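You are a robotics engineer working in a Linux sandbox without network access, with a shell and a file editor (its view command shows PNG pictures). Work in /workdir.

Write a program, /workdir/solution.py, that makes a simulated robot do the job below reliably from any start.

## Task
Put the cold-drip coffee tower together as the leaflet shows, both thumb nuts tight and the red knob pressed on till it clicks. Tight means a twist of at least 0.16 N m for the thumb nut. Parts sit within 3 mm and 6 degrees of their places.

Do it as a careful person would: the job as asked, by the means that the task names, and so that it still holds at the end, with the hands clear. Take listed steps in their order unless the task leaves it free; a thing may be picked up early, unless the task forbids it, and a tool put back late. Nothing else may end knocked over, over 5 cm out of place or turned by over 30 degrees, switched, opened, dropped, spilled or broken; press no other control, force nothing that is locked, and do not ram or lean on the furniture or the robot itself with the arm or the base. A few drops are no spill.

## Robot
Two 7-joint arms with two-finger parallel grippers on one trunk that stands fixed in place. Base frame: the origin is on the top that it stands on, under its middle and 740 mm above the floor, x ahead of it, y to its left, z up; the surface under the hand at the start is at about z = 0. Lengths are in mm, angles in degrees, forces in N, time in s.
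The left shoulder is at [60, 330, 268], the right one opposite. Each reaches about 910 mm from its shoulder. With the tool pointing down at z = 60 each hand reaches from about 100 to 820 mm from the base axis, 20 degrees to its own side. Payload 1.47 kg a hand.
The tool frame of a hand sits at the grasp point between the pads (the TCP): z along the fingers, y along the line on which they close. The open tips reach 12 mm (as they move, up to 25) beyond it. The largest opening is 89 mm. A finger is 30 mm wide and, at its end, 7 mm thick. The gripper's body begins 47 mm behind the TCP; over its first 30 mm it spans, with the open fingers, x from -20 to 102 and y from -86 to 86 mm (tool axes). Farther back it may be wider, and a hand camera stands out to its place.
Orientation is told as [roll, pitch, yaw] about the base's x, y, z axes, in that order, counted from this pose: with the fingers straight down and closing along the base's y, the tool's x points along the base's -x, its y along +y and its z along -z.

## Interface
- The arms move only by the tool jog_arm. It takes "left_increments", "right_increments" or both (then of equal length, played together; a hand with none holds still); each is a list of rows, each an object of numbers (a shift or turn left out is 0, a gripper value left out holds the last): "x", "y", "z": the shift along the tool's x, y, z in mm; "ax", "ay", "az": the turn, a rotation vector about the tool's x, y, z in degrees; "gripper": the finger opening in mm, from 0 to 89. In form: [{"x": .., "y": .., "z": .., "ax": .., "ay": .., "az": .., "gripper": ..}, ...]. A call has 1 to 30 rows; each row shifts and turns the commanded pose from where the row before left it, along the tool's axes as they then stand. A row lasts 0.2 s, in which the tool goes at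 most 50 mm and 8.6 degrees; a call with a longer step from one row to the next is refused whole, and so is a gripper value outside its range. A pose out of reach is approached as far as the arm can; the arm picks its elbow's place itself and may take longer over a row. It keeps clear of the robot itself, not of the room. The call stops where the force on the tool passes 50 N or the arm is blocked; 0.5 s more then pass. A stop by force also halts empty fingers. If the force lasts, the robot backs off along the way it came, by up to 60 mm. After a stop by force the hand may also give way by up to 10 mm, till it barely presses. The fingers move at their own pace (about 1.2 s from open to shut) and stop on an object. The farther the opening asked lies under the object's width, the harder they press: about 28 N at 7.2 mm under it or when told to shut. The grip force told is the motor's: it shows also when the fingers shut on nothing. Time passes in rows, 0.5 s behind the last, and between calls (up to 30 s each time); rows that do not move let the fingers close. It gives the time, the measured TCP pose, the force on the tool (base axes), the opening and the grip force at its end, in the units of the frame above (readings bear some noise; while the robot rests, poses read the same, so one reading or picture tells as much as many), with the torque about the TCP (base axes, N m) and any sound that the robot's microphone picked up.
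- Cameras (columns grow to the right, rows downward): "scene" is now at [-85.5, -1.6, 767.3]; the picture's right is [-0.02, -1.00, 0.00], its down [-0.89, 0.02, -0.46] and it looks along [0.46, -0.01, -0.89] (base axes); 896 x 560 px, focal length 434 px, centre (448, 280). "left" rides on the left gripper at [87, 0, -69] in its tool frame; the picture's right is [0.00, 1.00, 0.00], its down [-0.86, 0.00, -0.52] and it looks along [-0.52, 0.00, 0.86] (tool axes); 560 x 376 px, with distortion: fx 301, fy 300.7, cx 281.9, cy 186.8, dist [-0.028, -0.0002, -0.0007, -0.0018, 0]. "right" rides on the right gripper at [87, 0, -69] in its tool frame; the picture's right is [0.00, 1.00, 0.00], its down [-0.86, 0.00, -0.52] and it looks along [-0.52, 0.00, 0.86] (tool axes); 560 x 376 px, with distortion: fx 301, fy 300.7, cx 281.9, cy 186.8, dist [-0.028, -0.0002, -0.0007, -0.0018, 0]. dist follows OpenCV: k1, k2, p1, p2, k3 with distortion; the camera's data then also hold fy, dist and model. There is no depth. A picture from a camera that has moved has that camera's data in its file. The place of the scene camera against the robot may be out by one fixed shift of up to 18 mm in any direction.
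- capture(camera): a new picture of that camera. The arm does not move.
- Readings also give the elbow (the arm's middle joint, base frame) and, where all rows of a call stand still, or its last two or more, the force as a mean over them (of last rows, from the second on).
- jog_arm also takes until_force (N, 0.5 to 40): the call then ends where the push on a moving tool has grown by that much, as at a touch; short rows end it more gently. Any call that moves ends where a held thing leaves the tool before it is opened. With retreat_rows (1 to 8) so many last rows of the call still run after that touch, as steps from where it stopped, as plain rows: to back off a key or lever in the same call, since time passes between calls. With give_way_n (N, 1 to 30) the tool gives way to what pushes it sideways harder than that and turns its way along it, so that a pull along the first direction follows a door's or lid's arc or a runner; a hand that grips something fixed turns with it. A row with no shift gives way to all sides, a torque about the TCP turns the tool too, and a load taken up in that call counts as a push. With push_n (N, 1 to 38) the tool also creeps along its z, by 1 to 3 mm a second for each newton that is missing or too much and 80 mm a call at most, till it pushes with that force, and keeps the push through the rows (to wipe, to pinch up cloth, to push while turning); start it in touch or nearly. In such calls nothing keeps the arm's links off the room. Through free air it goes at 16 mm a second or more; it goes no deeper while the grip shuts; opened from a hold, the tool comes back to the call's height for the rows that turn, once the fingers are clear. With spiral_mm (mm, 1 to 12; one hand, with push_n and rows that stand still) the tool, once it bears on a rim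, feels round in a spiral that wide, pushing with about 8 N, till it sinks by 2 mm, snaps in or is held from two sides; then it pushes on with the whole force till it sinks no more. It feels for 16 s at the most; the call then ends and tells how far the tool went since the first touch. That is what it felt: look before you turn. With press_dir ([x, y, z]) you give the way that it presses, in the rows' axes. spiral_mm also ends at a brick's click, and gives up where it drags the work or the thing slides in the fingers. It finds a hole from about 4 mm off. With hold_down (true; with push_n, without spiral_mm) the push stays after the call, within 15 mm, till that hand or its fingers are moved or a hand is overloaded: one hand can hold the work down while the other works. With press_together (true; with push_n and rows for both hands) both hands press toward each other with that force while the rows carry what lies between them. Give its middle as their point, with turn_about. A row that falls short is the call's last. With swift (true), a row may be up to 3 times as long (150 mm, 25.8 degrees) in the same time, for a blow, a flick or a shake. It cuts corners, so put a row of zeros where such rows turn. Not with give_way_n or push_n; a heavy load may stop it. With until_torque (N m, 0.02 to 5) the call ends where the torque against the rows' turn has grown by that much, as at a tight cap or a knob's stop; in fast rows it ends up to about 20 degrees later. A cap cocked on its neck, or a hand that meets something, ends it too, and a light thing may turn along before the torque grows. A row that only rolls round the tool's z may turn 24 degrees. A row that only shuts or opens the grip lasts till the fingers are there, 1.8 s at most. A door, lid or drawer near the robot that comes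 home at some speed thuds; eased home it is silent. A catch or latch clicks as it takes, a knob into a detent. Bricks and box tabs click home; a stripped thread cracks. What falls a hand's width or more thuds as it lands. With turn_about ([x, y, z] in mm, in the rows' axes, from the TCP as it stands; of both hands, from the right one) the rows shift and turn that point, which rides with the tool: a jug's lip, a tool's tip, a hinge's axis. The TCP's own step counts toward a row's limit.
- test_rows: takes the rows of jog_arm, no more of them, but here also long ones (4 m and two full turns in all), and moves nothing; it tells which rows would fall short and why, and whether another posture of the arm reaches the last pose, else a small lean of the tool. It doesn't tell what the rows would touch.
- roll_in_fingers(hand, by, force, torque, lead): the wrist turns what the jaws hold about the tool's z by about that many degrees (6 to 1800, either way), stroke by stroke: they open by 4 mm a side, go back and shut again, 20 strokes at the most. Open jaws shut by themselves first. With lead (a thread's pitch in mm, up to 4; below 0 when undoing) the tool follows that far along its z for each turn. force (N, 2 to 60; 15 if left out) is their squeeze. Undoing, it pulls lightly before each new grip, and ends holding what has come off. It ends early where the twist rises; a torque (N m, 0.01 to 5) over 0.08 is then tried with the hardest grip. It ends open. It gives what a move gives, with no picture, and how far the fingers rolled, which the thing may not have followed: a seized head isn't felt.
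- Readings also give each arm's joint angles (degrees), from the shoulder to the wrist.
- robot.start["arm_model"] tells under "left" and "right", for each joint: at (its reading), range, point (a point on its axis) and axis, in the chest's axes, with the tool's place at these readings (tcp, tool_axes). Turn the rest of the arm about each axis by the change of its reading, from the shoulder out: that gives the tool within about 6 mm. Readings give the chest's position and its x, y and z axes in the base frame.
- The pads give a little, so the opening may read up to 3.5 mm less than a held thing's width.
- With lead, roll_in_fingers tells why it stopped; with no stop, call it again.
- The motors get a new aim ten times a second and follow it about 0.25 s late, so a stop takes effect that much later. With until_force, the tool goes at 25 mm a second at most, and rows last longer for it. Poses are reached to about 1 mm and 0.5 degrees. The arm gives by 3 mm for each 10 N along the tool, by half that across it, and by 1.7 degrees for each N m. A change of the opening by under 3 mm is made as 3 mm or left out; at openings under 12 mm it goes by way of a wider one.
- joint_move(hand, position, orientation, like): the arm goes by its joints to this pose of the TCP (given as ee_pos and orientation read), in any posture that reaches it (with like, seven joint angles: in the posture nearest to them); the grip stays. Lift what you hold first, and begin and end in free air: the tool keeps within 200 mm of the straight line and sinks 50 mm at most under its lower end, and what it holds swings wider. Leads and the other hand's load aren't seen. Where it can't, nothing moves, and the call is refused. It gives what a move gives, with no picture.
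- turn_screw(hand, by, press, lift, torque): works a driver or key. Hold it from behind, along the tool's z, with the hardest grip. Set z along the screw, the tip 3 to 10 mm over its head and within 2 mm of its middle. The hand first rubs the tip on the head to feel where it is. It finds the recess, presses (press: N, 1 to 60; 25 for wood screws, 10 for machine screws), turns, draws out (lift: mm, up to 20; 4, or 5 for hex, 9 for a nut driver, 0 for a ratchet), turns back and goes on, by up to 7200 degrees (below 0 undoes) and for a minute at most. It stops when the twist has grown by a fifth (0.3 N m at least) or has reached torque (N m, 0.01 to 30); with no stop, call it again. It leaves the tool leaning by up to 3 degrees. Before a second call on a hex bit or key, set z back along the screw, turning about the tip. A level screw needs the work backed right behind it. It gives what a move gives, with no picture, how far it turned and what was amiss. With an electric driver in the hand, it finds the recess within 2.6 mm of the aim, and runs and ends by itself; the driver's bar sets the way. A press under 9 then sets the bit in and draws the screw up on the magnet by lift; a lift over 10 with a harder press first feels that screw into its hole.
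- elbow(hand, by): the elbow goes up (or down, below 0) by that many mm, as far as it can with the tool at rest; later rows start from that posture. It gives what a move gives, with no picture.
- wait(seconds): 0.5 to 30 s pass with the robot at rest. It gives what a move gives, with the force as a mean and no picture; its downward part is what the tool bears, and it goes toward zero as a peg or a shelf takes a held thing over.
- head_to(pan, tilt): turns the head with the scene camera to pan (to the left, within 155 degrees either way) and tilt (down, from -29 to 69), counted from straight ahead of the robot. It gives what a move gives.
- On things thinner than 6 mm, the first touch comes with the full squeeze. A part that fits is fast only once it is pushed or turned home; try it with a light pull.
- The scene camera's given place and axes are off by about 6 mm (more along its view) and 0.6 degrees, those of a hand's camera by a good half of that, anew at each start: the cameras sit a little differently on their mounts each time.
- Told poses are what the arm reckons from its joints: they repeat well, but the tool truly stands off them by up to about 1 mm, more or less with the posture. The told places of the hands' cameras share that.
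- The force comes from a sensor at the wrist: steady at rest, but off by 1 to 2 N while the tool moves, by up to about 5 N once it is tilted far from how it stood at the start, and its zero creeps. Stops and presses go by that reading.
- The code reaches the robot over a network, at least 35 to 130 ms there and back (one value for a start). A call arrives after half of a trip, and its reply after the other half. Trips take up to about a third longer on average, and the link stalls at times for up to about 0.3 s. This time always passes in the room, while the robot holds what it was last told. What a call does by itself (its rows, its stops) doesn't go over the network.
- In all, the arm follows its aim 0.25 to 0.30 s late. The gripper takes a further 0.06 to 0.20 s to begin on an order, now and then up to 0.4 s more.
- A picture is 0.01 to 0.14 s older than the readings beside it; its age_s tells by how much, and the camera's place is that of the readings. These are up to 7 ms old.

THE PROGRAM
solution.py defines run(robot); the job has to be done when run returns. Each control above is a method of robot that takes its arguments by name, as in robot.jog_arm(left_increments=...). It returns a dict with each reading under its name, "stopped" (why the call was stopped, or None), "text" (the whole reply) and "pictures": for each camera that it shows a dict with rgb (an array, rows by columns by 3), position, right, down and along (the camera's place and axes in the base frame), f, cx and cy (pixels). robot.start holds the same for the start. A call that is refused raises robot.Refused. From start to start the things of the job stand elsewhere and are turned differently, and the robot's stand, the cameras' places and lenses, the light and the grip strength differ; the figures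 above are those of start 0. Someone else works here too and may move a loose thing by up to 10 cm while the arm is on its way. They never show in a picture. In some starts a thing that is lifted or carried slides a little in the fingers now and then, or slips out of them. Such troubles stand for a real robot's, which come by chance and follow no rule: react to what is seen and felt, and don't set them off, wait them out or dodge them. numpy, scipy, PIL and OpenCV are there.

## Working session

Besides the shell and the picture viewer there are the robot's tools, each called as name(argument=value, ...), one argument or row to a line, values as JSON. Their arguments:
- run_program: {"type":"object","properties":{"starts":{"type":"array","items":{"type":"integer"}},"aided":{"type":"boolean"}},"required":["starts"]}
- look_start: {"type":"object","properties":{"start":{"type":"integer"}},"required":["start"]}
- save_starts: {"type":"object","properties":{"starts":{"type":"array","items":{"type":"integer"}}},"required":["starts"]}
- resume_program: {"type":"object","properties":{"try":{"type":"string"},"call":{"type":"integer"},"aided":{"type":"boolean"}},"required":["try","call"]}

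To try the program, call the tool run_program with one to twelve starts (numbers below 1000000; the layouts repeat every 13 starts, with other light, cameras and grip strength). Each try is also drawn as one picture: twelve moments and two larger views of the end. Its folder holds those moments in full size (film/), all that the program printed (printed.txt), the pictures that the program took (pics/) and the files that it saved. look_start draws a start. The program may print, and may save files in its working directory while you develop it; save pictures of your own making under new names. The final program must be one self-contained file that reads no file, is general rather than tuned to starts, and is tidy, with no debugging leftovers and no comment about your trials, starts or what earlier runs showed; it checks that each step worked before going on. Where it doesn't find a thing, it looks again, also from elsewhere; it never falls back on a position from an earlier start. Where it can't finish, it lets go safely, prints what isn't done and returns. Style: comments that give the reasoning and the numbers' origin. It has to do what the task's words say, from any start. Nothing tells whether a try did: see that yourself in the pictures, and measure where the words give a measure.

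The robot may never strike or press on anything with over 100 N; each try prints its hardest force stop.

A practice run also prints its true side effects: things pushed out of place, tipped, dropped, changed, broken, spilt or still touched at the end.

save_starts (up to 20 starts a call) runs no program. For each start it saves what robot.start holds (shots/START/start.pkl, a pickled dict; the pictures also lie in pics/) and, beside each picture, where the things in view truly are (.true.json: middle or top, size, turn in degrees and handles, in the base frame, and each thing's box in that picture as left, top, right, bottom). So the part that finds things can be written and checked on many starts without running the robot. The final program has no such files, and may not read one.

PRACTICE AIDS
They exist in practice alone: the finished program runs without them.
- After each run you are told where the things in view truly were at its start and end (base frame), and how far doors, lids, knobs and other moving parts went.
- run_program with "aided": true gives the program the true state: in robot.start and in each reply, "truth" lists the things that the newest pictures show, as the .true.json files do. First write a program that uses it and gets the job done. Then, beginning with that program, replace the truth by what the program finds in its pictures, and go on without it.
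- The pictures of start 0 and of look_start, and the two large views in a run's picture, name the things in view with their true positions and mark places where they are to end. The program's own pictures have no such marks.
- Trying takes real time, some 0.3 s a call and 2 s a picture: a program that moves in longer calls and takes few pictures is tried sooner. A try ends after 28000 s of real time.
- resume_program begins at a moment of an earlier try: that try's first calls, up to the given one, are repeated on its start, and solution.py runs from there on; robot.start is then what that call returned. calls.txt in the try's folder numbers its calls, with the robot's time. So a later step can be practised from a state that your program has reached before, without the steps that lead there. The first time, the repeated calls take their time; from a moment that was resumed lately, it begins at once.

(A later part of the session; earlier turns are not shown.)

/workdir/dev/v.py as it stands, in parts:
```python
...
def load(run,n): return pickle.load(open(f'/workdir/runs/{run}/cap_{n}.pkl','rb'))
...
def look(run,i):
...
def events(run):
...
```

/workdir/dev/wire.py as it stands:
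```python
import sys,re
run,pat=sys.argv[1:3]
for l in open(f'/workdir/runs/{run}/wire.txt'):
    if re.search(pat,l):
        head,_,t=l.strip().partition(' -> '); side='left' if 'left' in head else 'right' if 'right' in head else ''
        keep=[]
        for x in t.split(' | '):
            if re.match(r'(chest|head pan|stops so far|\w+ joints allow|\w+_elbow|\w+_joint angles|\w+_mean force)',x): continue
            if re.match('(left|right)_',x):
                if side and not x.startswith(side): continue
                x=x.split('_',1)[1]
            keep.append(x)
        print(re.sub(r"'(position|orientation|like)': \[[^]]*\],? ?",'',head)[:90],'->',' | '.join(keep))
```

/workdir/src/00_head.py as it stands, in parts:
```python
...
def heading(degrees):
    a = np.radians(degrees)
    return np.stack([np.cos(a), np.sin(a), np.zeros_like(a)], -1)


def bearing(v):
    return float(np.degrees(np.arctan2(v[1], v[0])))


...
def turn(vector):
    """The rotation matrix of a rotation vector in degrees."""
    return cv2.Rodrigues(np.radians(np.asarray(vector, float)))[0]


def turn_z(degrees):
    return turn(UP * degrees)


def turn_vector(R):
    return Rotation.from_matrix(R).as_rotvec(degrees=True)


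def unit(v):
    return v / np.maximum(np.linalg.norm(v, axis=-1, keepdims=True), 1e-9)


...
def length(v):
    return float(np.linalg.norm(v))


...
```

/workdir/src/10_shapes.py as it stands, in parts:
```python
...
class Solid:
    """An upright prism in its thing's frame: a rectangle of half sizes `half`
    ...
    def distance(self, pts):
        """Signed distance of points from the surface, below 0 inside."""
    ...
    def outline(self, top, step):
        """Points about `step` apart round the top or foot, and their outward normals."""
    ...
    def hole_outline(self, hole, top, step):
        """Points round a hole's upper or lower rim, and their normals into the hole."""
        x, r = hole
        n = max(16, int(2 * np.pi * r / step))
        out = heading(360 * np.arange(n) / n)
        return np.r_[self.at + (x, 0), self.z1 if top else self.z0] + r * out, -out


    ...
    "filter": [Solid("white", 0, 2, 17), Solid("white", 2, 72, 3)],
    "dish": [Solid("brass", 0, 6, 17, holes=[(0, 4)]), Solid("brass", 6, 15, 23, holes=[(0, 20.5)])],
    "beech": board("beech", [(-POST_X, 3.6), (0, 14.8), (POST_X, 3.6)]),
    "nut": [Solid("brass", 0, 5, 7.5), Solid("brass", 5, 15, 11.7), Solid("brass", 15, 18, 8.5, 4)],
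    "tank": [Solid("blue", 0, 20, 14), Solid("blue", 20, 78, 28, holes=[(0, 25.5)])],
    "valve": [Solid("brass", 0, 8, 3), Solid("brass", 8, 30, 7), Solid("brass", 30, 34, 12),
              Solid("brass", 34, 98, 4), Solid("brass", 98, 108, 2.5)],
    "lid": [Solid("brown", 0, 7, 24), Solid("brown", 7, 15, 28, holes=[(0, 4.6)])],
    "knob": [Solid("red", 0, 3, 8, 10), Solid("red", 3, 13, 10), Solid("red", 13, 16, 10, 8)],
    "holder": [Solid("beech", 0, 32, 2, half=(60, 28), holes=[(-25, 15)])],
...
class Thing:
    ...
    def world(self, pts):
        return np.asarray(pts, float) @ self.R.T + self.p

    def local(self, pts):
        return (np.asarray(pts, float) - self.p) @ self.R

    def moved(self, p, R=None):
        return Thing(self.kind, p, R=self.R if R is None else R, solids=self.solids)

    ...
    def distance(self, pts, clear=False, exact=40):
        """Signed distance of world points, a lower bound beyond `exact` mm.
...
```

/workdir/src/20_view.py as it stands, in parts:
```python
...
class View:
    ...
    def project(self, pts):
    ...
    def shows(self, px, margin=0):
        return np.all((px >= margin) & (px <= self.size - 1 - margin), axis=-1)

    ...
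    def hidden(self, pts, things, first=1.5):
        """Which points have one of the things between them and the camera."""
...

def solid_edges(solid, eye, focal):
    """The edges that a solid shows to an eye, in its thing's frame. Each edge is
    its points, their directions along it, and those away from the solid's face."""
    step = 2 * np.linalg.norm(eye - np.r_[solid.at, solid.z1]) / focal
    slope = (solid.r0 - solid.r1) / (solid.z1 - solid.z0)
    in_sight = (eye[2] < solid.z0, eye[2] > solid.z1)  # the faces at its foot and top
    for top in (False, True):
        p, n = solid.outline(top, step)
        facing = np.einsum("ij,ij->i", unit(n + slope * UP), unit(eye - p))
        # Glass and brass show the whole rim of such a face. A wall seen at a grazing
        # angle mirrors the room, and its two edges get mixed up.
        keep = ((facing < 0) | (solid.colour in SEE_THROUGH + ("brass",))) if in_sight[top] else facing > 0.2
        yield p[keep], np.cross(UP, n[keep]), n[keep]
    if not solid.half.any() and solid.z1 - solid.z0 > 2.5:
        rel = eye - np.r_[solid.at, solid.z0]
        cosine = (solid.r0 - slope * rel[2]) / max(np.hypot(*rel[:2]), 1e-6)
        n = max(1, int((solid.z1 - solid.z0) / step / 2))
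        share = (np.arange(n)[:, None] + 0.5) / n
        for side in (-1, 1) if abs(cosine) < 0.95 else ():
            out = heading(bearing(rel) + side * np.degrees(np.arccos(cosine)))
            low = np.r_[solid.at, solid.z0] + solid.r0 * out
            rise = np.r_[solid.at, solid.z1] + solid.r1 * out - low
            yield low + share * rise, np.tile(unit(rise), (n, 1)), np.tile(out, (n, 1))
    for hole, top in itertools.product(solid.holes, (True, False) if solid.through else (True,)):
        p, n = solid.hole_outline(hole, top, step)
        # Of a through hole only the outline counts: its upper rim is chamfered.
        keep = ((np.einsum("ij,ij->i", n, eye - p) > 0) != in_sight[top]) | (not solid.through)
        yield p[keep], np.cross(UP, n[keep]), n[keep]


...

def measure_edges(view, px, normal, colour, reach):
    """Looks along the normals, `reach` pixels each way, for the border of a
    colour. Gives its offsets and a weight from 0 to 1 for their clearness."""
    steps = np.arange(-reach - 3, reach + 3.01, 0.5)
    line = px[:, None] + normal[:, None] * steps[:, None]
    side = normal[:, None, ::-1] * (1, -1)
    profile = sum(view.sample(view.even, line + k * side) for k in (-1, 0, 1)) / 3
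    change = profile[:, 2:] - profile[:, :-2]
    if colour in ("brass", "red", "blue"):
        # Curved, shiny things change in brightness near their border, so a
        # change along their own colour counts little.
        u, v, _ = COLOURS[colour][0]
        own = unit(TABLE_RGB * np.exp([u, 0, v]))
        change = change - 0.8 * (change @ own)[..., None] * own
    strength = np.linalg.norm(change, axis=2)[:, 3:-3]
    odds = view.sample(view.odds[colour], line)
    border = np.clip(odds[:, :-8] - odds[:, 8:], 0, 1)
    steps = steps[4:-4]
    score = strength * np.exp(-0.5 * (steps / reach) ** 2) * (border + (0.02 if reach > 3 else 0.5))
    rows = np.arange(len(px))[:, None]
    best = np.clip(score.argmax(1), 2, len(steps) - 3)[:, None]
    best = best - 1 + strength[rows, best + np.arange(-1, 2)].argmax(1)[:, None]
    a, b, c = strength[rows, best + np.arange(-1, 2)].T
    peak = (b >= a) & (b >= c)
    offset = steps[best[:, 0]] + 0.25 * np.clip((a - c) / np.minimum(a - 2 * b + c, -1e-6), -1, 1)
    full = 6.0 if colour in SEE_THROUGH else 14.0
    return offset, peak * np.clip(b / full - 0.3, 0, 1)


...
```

View /workdir/tmp/a.png

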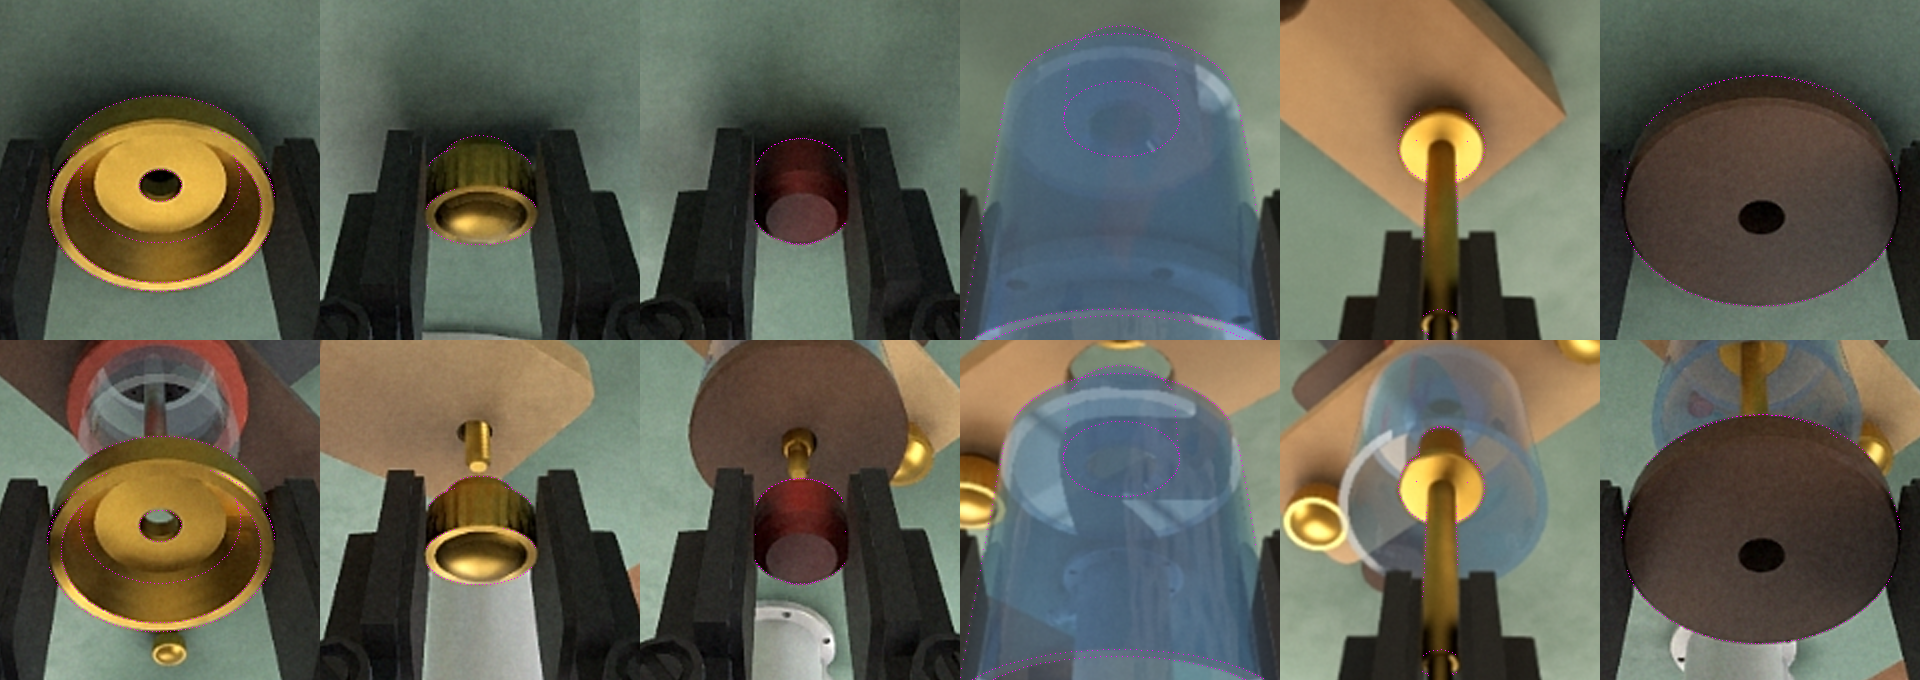

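```bash
cd /workdir; python3 - <<'E'
p='src/20_view.py'; s=open(p).read()
a=s.index('def solid_edges'); b=s.index('def measure_edges')
s=s[:a]+'''def solid_edges(solid, solids, eye, focal):
    """The edges that one of a thing's solids shows to an eye, in the thing's frame. Each is
    its points, their directions along it, those away from the solid, and whether it rims a hole."""
    step = 2 * np.linalg.norm(eye - np.r_[solid.at, solid.z1]) / focal
    slope = (solid.r0 - solid.r1) / (solid.z1 - solid.z0)
    in_sight = (eye[2] < solid.z0, eye[2] > solid.z1)  # the faces at its foot and top
    for top in (False, True):
        if top and any(s.colour == solid.colour and s.z0 == solid.z1 and s.r0 > solid.r1 + 1 for s in solids):
            continue
        p, n = solid.outline(top, step)
        facing = np.einsum("ij,ij->i", unit(n + slope * UP), unit(eye - p))
        # Glass and brass show the whole rim of such a face. A wall seen at a grazing
        # angle mirrors the room, and its two edges get mixed up.
        keep = ((facing < 0) | (solid.colour in SEE_THROUGH + ("brass",))) if in_sight[top] else facing > 0.2
        yield p[keep], np.cross(UP, n[keep]), n[keep], False
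    if not solid.half.any() and solid.z1 - solid.z0 > 2.5:
        rel = eye - np.r_[solid.at, solid.z0]
        cosine = (solid.r0 - slope * rel[2]) / max(np.hypot(*rel[:2]), 1e-6)
        n = max(1, int((solid.z1 - solid.z0) / step / 2))
        share = (np.arange(n)[:, None] + 0.5) / n
        for side in (-1, 1) if abs(cosine) < 0.95 else ():
            out = heading(bearing(rel) + side * np.degrees(np.arccos(cosine)))
            low = np.r_[solid.at, solid.z0] + solid.r0 * out
            rise = np.r_[solid.at, solid.z1] + solid.r1 * out - low
            yield low + share * rise, np.tile(unit(rise), (n, 1)), np.tile(out, (n, 1)), False
    for hole, top in itertools.product(solid.holes, (True, False) if solid.through else (True,)):
        p, n = solid.hole_outline(hole, top, step)
        # Of a through hole only the outline counts: its upper rim is chamfered.
        keep = ((np.einsum("ij,ij->i", n, eye - p) > 0) != in_sight[top]) | (not solid.through)
        yield p[keep], np.cross(UP, n[keep]), n[keep], True


def model_edges(thing, view, others):
    """A thing's visible edge points in its own frame, with their normals in the
    picture (pointing off the thing), their solids' numbers and their weights."""
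    eye = thing.local(view.eye)
    # The points of one edge err alike, so those of a long edge count less each.
    edges = [(p, along, away, np.full((len(p), 3), (i, min(1, (12 / len(p)) ** 0.5), of_hole)))
             for i, s in enumerate(thing.solids)
             for p, along, away, of_hole in solid_edges(s, thing.solids, eye, view.focal[0]) if len(p)]
    pts, along, away, tags = (np.vstack(column) for column in zip(*edges))
    owner = tags[:, 0].astype(int)
    px = view.project(thing.world(pts))
    normal = unit(view.project(thing.world(pts + 0.1 * along)) - px)[:, ::-1] * (1, -1)
    outward = np.einsum("ij,ij->i", normal, view.project(thing.world(pts + 0.1 * away)) - px)
    normal *= np.sign(outward)[:, None]
    keep = view.shows(px, 4)
    # Behind a point a little off an outer edge must not lie the same material, or
    # there is no contrast to go by; and the point must see the camera.
    beside = pts + 0.6 * away
    behind = beside[:, None] + unit(beside - eye)[:, None] * np.r_[0, 2, 4, 7, 10, 14:130:6][:, None]
    colours = np.array([s.colour for s in thing.solids])[owner]
    for i, solid in enumerate(thing.solids):
        same = keep & (colours == solid.colour) & (owner != i) & (tags[:, 2] == 0)
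        if solid.colour not in SEE_THROUGH and same.any():
            keep[same] = (solid.distance(behind[same]) > 0).all(1)
    keep[keep] = ~view.hidden(thing.world(pts[keep] + 0.3 * away[keep]), others + [thing])
    model_edges.away = away[keep]
    return pts[keep], normal[keep], owner[keep], tags[keep, 1]


'''+s[b:]
open(p,'w').write(s)
p='src/10_shapes.py'; s=open(p).read()
s=s.replace('''Solid("brass", 0, 6, 17, holes=[(0, 4)]), Solid("brass", 6, 15, 23, holes=[(0, 20.5)])]''','''Solid("brass", 0, 6, 17, holes=[(0, 4.4)]), Solid("brass", 6, 15, 22.9, holes=[(0, 20)])]''')
s=s.replace('''[Solid("brass", 0, 5, 7.5), Solid("brass", 5, 15, 11.7), Solid("brass", 15, 18, 8.5, 4)]''','''[Solid("brass", 0, 5, 7.7), Solid("brass", 5, 15.1, 11.6), Solid("brass", 15.1, 17.8, 8.5, 4.5)]''')
s=s.replace('''[Solid("blue", 0, 20, 14), Solid("blue", 20, 78, 28, holes=[(0, 25.5)])]''','''[Solid("blue", 0, 19.5, 14), Solid("blue", 19.5, 78, 28.1, holes=[(0, 25.8)])]''')
s=s.replace('''[Solid("brass", 0, 8, 3), Solid("brass", 8, 30, 7), Solid("brass", 30, 34, 12),
              Solid("brass", 34, 98, 4), Solid("brass", 98, 108, 2.5)]''','''[Solid("brass", 0, 8, 3.5), Solid("brass", 8, 30, 7.3), Solid("brass", 30, 33, 12.4),
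              Solid("brass", 33, 98, 4), Solid("brass", 98, 107.5, 2.45)]''')
s=s.replace('''[Solid("brown", 0, 7, 24), Solid("brown", 7, 15, 28, holes=[(0, 4.6)])]''','''[Solid("brown", 0, 6.5, 24.4), Solid("brown", 6.5, 14.5, 28.1, holes=[(0, 4.7)])]''')
s=s.replace('''[Solid("red", 0, 3, 8, 10), Solid("red", 3, 13, 10), Solid("red", 13, 16, 10, 8)]''','''[Solid("red", 0, 2.7, 7.3, 9.85), Solid("red", 2.7, 13.2, 9.85), Solid("red", 13.2, 16, 9.85, 7.1)]''')
open(p,'w').write(s)
import json
for t in json.load(open('shots/0/pics/000_scene.true.json')) if False else []: pass
E
ls shots/0/pics | head; python3 -c "
import pickle
d=pickle.load(open('/workdir/runs/015_start130/look_020.pkl','rb'))
print([(t['name'],t['size']) for t in d['truth']])"
R="015_start130 015_start135 015_start139"; (python3 dev/t_parts.py dish,cylinder,funnel $R 015_start131 012_start130 012_start136 & python3 dev/t_parts.py tank,lid,carafe,walnut,filter $R 015_start131; wait)
```

```text
000_left.json
000_left.png
000_left.true.json
000_right.json
000_right.png
000_right.true.json
000_scene.json
000_scene.png
000_scene.true.json
[('tower base', [170.0, 110.0, 217.0]), ('glass carafe', [58.0, 58.0, 62.0]), ('drip funnel', [48.0, 48.0, 17.0]), ('walnut shelf', [150.0, 58.0, 10.0]), ('grounds cylinder', [52.0, 52.0, 58.0]), ('stemmed filter', [34.0, 34.0, 72.0]), ('spreader dish', [46.0, 46.0, 15.0]), ('beech shelf', [150.0, 58.0, 10.0]), ('water tank', [56.0, 56.0, 78.0]), ('drip valve', [24.0, 24.0, 108.0]), ('tank lid', [56.0, 56.0, 15.0]), ('thumb nut', [24.0, 24.0, 18.0]), ('thumb nut', [24.0, 24.0, 18.0]), ('valve knob', [20.0, 20.0, 16.0])]
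tank 15 q 0.60 min 0.31 z19.5=19.35(0.2) z78=78.01(0.1) r0=13.75(0.2) r1=28.12(0.1) h1_0=25.78(0.1)
lid 15 q 0.87 min 0.73 z6.5=4.47(0.3) z14.5=13.96(0.2) r0=25.10(0.3) r1=27.85(0.1) h1_0=4.63(0.1)
carafe 25 q 0.65 min 0.25 z28.4=28.58(0.1) z34.9=34.59(0.1) z41.3=40.85(0.1) z51=51.18(0.1) z62=61.26(0.1) r0=29.49(0.0) r1=29.61(0.0) h1_0=29.57(0.0) r2=29.50(0.0) r3=29.44(0.0) t3=22.15(0.1) r4=22.68(0.0) h4_0=19.73(0.0)
walnut 20 q 0.91 min 0.79 z9.3=8.95(0.1) r0=8.49(0.3) hx=67.25(0.2) hy=20.71(0.3) h0_1=6.07(0.0) px=58.45(0.1) h0_0=21.91(0.0)
filter 37 q 0.86 min 0.46 z2=1.79(0.3) z72=70.76(0.2) r0=16.85(0.1) r1=3.03(0.0)
dish 24 q 0.77 min 0.18 z6=5.97(0.4) z15=14.98(0.4) r0=16.99(0.2) h0_0=4.45(0.0) r1=22.81(0.1) h1_0=19.99(0.1)
cylinder 61 q 0.82 min 0.56 z29.5=28.25(0.1) z39.7=39.09(0.1) z58=57.37(0.1) r0=21.32(0.1) r1=25.87(0.0) h1_0=21.12(0.0) r2=21.29(0.0) h2_0=18.82(0.0)
funnel 33 q 0.84 min 0.61 z7=5.85(0.3) z17=15.87(0.3) r0=20.08(0.3) r1=24.06(0.1)Traceback (most recent call last):
  File "/workdir/dev/t_parts.py", line 42, in <module>
    cv2.imwrite('/workdir/tmp/%s.png'%kinds[0],np.vstack([np.hstack(ims[0::2]),np.hstack(ims[1::2])]) if ims[0].shape[0]<400 else np.hstack(ims[:3]))
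                                                          ~~~~~~~~~^^^^^^^^^^^
    return _nx.concatenate(arrs, 1, dtype=dtype, casting=casting)
           ~~~~~~~~~~~~~~~^^^^^^^^^^^^^^^^^^^^^^^^^^^^^^^^^^^^^^^
ValueError: all the input array dimensions except for the concatenation axis must match exactly, but along dimension 0, the array at index 0 has size 340 and the array at index 3 has size 752
```

```bash
cd /workdir; cat > dev/t_held.py <<'E'
exec(open('/workdir/dev/v.py').read())
import multiprocessing as mp
def align(part,R):
    if part.is_round:
        y=part.R.T@R[:,1]; part.R=part.R@turn_z(bearing(y)-90)
    return part
def swung(part,pivot,R,dx,dz,rot):
    Q=turn(R[:,1]*rot); return part.moved(pivot+Q@(part.p-pivot)+dx*R[:,0]+dz*R[:,2],Q@part.R)
def job(a):
    run,i,kind=a; o=look(run,i); p,R=o.pose; oth=o.tower+o.loose; part=align(o.held,R); piv=p+15*R[:,2]
    y=0 if part.is_round else 1
    q0,=fit([(part,(1,1,.3,.3,.3,y))],[o.view],oth,reaches=(4,3,2,2))
    res=[]
    for sl in ((0,0,0),(0,3,0),(0,6,0),(0,10,0),(5,0,0),(-5,0,0),(0,0,8),(0,0,-8),(3,3,-15)):
        pri=swung(part,piv,R,*[-x for x in sl]); t=pri.moved(pri.p)
        qt,=fit([(t,(1,1,.3,.3,.3,y))],[o.view],oth,reaches=(4,3,2,2))
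        best=(0,None); t0=time.time()
        for st in STARTS:
            w=swung(pri,piv,R,*st); q,=fit([(w,SP+(y,))],[o.view],oth,reaches=RE)
            if q>best[0]: best=(q,w)
        w=best[1] or t
        res.append((qt,best[0],length(w.p-part.p),np.degrees(np.arccos(min(1,w.R[:,2]@part.R[:,2]))),length(t.p-part.p),time.time()-t0))
    return kind,run[-3:],i,q0,np.array(res)
STARTS=eval(sys.argv[1]); SP=eval(sys.argv[2]); RE=eval(sys.argv[3])
jobs=[]
for run in sys.argv[4:]:
    seen={}
    for i,ev,k,line in events(run):
        if ev=='in' and seen.get(k,0)<2: seen[k]=seen.get(k,0)+1; jobs.append((run,i,k))
with mp.Pool(2) as P: out=P.map(job,jobs)
for kind in dict.fromkeys(s.kind for s in STEPS):
    r=np.array([o[4] for o in out if o[0]==kind])
    if not len(r): continue
    ok=(r[:,:,2]<2)&(r[:,:,3]<3.5)
    print('%-8s n=%d q0 %.2f | still: gain max %.2f err %s | ok %s | gain min %s | t %.1f'%(kind,len(r),r[:,0,0].mean(),(r[:,0,1]-r[:,0,0]).max(),r[:,0,2].round(1),ok.sum(0),(r[:,1:,1]-r[:,1:,0]).min(0),r[:,:,5].mean()))
E
export OMP_NUM_THREADS=1 OPENBLAS_NUM_THREADS=1; time python3 dev/t_held.py "[(0,0,0),(0,6,0)]" "(4,.5,4,.4,4)" "(14,10,6,4,3,2,2)" 015_start130 015_start135 015_start139
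```

```text
carafe   n=6 q0 0.54 | still: gain max 0.02 err [0.2 1.9 0.2 0.4 0.3 2.2] | ok [5 5 4 5 5 5 5 4 4] | gain min [0.02 0.17 0.05 0.16 0.16 0.16 0.17 0.23] | t 2.7
funnel   n=6 q0 0.86 | still: gain max 0.07 err [1.2 0.9 2.  1.3 0.6 0.1] | ok [5 5 6 6 5 6 4 6 6] | gain min [0.29 0.47 0.42 0.54 0.49 0.21 0.32 0.42] | t 0.4
walnut   n=6 q0 0.94 | still: gain max 0.00 err [0.  0.  0.  0.  0.1 0. ] | ok [6 6 6 6 6 6 6 6 6] | gain min [0.54 0.61 0.7  0.41 0.47 0.73 0.76 0.83] | t 1.0
cylinder n=6 q0 0.72 | still: gain max 0.33 err [0.2 0.2 0.1 0.1 2.5 2.2] | ok [4 4 4 4 4 4 4 4 4] | gain min [0.39 0.48 0.51 0.46 0.47 0.47 0.46 0.53] | t 1.2
filter   n=6 q0 0.86 | still: gain max 0.13 err [1.  0.8 2.2 2.  3.3 2.1] | ok [2 5 5 4 4 5 2 3 1] | gain min [0.24 0.39 0.34 0.25 0.36 0.24 0.35 0.04] | t 0.2
dish     n=6 q0 0.76 | still: gain max 0.05 err [0.1 0.7 0.5 0.6 0.6 0.5] | ok [6 6 6 6 6 6 6 6 6] | gain min [0.39 0.5  0.54 0.51 0.49 0.34 0.39 0.35] | t 0.7
beech    n=6 q0 0.95 | still: gain max 0.00 err [0.1 0.  0.  0.  0.  0. ] | ok [6 6 6 6 6 6 6 6 6] | gain min [0.5  0.79 0.79 0.3  0.37 0.76 0.78 0.84] | t 0.7
nut      n=6 q0 0.86 | still: gain max 0.02 err [2.1 2.1 7.2 6.6 0.2 0.2] | ok [2 3 4 5 2 3 2 2 0] | gain min [0.07 0.64 0.37 0.62 0.43 0.11 0.11 0.22] | t 0.2
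tank     n=6 q0 0.65 | still: gain max 0.02 err [0.2 0.2 0.2 0.2 0.3 0.3] | ok [6 6 6 2 6 6 6 4 3] | gain min [0.3  0.38 0.21 0.34 0.04 0.35 0.12 0.13] | t 0.7
valve    n=6 q0 0.74 | still: gain max 0.04 err [1.3 3.7 4.  4.1 2.5 0.2] | ok [2 4 4 6 2 6 2 4 3] | gain min [-0.01  0.05  0.44  0.16  0.26  0.33  0.3   0.33] | t 0.3
lid      n=6 q0 0.80 | still: gain max 0.05 err [0.6 0.5 0.7 0.6 0.5 0.6] | ok [6 6 6 6 6 6 6 6 5] | gain min [0.35 0.59 0.49 0.57 0.03 0.4  0.45 0.54] | t 0.3
knob     n=6 q0 0.96 | still: gain max 0.06 err [0.  0.1 0.2 0.2 1.  1.1] | ok [6 6 6 4 6 6 0 0 0] | gain min [ 0.42  0.73  0.67  0.75  0.86 -0.05  0.12  0.68] | t 0.2
real	5m25.393s
user	10m18.214s
sys	0m0.228s
```

```bash
cd /workdir; cat > dev/t_slides.py <<'E'
exec(open('/workdir/dev/v.py').read())
import multiprocessing as mp
def job(a):
    run,i,kind=a; o=look(run,i)
    if o.held is None: return
    p,R=o.pose; oth=o.tower+o.loose; part=o.held
    if part.is_round: part.R=part.R@turn_z(bearing(part.R.T@R[:,1])-90)
    y=0 if part.is_round else 1; t=part.moved(part.p)
    qt,=fit([(t,(1,1,.3,.3,.3,y))],[o.view],oth,reaches=(4,3,2,2)); best=(0,)
    for dz in (0,6):
        w=part.moved(part.p-dz*UP); q,=fit([(w,(4,.5,4,.4,3,y))],[o.view],oth,reaches=(14,10,6,4,3,2,2))
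        if q>best[0]: best=(q,w)
    if best[0]>qt+.1: 
        w=best[1]; g=part.local(p+15*R[:,2])
        return '%s %d %s t=%.0f %.2f->%.2f shift at grip (tool) %s turn %s'%(run,i,kind,o.d['state']['t'],qt,best[0],(w.world(g)-part.world(g))@R,turn_vector(w.R@part.R.T)@R)
jobs=[(run,i,k) for run in sys.argv[1:] for i,ev,k,line in events(run) if ev=='in']
with mp.Pool(2) as P:
    for r in P.map(job,jobs):
        if r: print(r)
E
export OMP_NUM_THREADS=1 OPENBLAS_NUM_THREADS=1; time python3 dev/t_slides.py 015_start13{0,1,5,9} 012_start1{30,33,36,40}
```

```text
015_start139 45 cylinder t=329 0.52->0.84 shift at grip (tool) [-0.12  0.02  2.56] turn [ 0.08  0.34 -0.  ]
015_start139 46 cylinder t=337 0.53->0.86 shift at grip (tool) [-1.27 -0.07  2.15] turn [ 0.01  0.51 -0.  ]
015_start139 51 filter t=388 0.74->0.93 shift at grip (tool) [-0.37  0.14  2.61] turn [ 0.07 -0.22 -0.02]
015_start139 58 filter t=452 0.81->0.91 shift at grip (tool) [-0.05  0.08  5.03] turn [ 0.01 -2.27 -0.01]
015_start139 60 filter t=472 0.87->0.98 shift at grip (tool) [ 1.65 -0.11  2.07] turn [-0.01 -1.44 -0.  ]
015_start139 62 filter t=494 0.89->0.99 shift at grip (tool) [-1.58 -0.43  3.92] turn [-0.04 -0.16  0.01]
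015_start139 63 filter t=503 0.84->0.97 shift at grip (tool) [-2.1  -0.13  3.83] turn [-0.01 -1.38  0.  ]
015_start139 66 filter t=543 0.42->0.85 shift at grip (tool) [-2.75 -0.37  7.4 ] turn [-0.05 -0.27 -0.  ]
015_start139 134 knob t=1546 0.85->0.98 shift at grip (tool) [-1.14  0.21 -0.97] turn [ 0.02 -0.6  -0.  ]
012_start136 63 dish t=503 0.28->0.87 shift at grip (tool) [-2.98  1.88  0.42] turn [0.15 0.29 0.02]
012_start136 64 dish t=509 0.29->0.86 shift at grip (tool) [-2.87  1.99  0.37] turn [0.17 0.24 0.01]
real	2m16.724s
user	4m24.017s
sys	0m0.214s
```

```bash
cd /workdir; grep -l 'left the tool' runs/*/wire.txt runs/*/log.txt runs/*/printed.txt 2>/dev/null; for r in 009_start16 011_start16; do echo $r; grep -v -E 'found|refined' runs/$r/log.txt | cut -c1-140 | tail -22; done; python3 dev/wire.py 012_start133 . | grep -B3 'left the tool' | cut -c1-260
```

```text
runs/009_start16/wire.txt
runs/012_start133/wire.txt
runs/015_start131/wire.txt
runs/015_start131/log.txt
runs/015_start131/printed.txt
009_start16
277 #26 down True [ 0.92  1.29 -1.34] [0.  0.1 0.4] [-0.03 -0.02  0.01]
282 #27 check 0.82 [-0.5  -0.79 -0.8 ] [  0.7    0.17 116.87]
282 #27 plan cylinder left [290.   0.  62.] 9.31 True
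290 #28 hover 0.87 [150.22  60.2   -0.15] -113.00
298 #29 held 0.72 [ 0.6   0.57 66.02] 42.20
Traceback (most recent call last):
  File "solution.py", line 1045, in run
    try: _run(robot)
         ~~~~^^^^^^^
  File "solution.py", line 1007, in run
    Job(robot).run()
    ~~~~~~~~~~~~~~^^
  File "solution.py", line 1000, in run
    grasp, direct = self.pick(step, thing)
                    ~~~~~~~~~^^^^^^^^^^^^^
  File "solution.py", line 896, in pick
    arm.go(way[1:], step=15)
    ~~~~~~^^^^^^^^^^^^^^^^^^
  File "solution.py", line 612, in go
    raise Trouble(f"the {self.side} hand met something on its way")
<run_path>.Trouble: the left hand met something on its way
300 #29 END cpu 37.53
011_start16
During handling of the above exception, another exception occurred:

Traceback (most recent call last):
  File "solution.py", line 1083, in run
    try: _run(robot)
         ~~~~^^^^^^^
  File "solution.py", line 1044, in run
    Job(robot).run()
    ~~~~~~~~~~~~~~^^
  File "solution.py", line 1033, in run
    self.park(arm)
    ~~~~~~~~~^^^^^
  File "solution.py", line 777, in park
    self.travel(arm, p, R)
    ~~~~~~~~~~~^^^^^^^^^^^
  File "solution.py", line 767, in travel
    return arm.go(route, step=31 if held else 45)
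           ~~~~~~^^^^^^^^^^^^^^^^^^^^^^^^^^^^^^^^
  File "solution.py", line 615, in go
    raise Trouble(f"the {self.side} hand met something on its way")
<run_path>.Trouble: the left hand met something on its way
309 #27 END cpu 48.00
jog_arm {'right_increments': 1} -> t: 221.1 | ee_pos: [625.2, -136.1, 32.3] | orientation: [0.0, -0.3, -129.9] | force: [-0.4, -0.1, 0.7] | wrist_torque: [0.01, -0.04, 0.0] | grip_width: 47.2 | gripper_force: 23.5
wait {'seconds': 0.5} -> t: 222.2 | ee_pos: [268.2, 427.0, 539.8] | orientation: [-0.2, 0.1, -155.1] | force: [0.2, -0.2, -0.2] | wrist_torque: [0.03, 0.03, -0.01] | grip_width: 88.8 | gripper_force: 0.1 | ee_pos: [625.2, -136.1, 32.3] | orientation: [0.0, -0.
capture {'camera': 'right'} -> taken
jog_arm {'right_increments': 8} -> t: 224.8 | ee_pos: [625.6, -136.3, 115.0] | orientation: [0.0, -0.3, -129.9] | force: [-0.4, 0.2, 0.3] | wrist_torque: [-0.04, -0.06, 0.0] | grip_width: 37.9 | gripper_force: 0.1 | stopped in row 8 (right hand): the held thin
--
jog_arm {'right_increments': 3} -> t: 338.0 | ee_pos: [265.9, -23.7, 157.0] | orientation: [0.1, 0.2, 177.3] | force: [0.0, -0.1, 0.0] | wrist_torque: [0.01, -0.01, 0.0] | grip_width: 58.0 | gripper_force: 25.2
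joint_move {'hand': 'right', } -> t: 339.5 | ee_pos: [387.0, 50.9, 245.5] | orientation: [-0.8, 0.0, -153.7] | force: [-0.1, 0.0, -0.3] | wrist_torque: [-0.01, -0.03, 0.0] | grip_width: 58.0 | gripper_force: 25.2
joint_move {'hand': 'right', } -> t: 341.0 | ee_pos: [501.3, 69.8, 307.5] | orientation: [0.0, 0.4, -124.9] | force: [-0.1, -0.2, -0.4] | wrist_torque: [0.03, -0.02, 0.0] | grip_width: 58.0 | gripper_force: 25.1
jog_arm {'right_increments': 3} -> t: 342.2 | ee_pos: [501.2, 69.6, 257.2] | orientation: [0.1, 0.4, -125.0] | force: [-0.1, 0.0, 0.0] | wrist_torque: [0.0, -0.02, 0.01] | grip_width: 48.0 | gripper_force: 0.0 | stopped in row 3 (right hand): the held thing le
```

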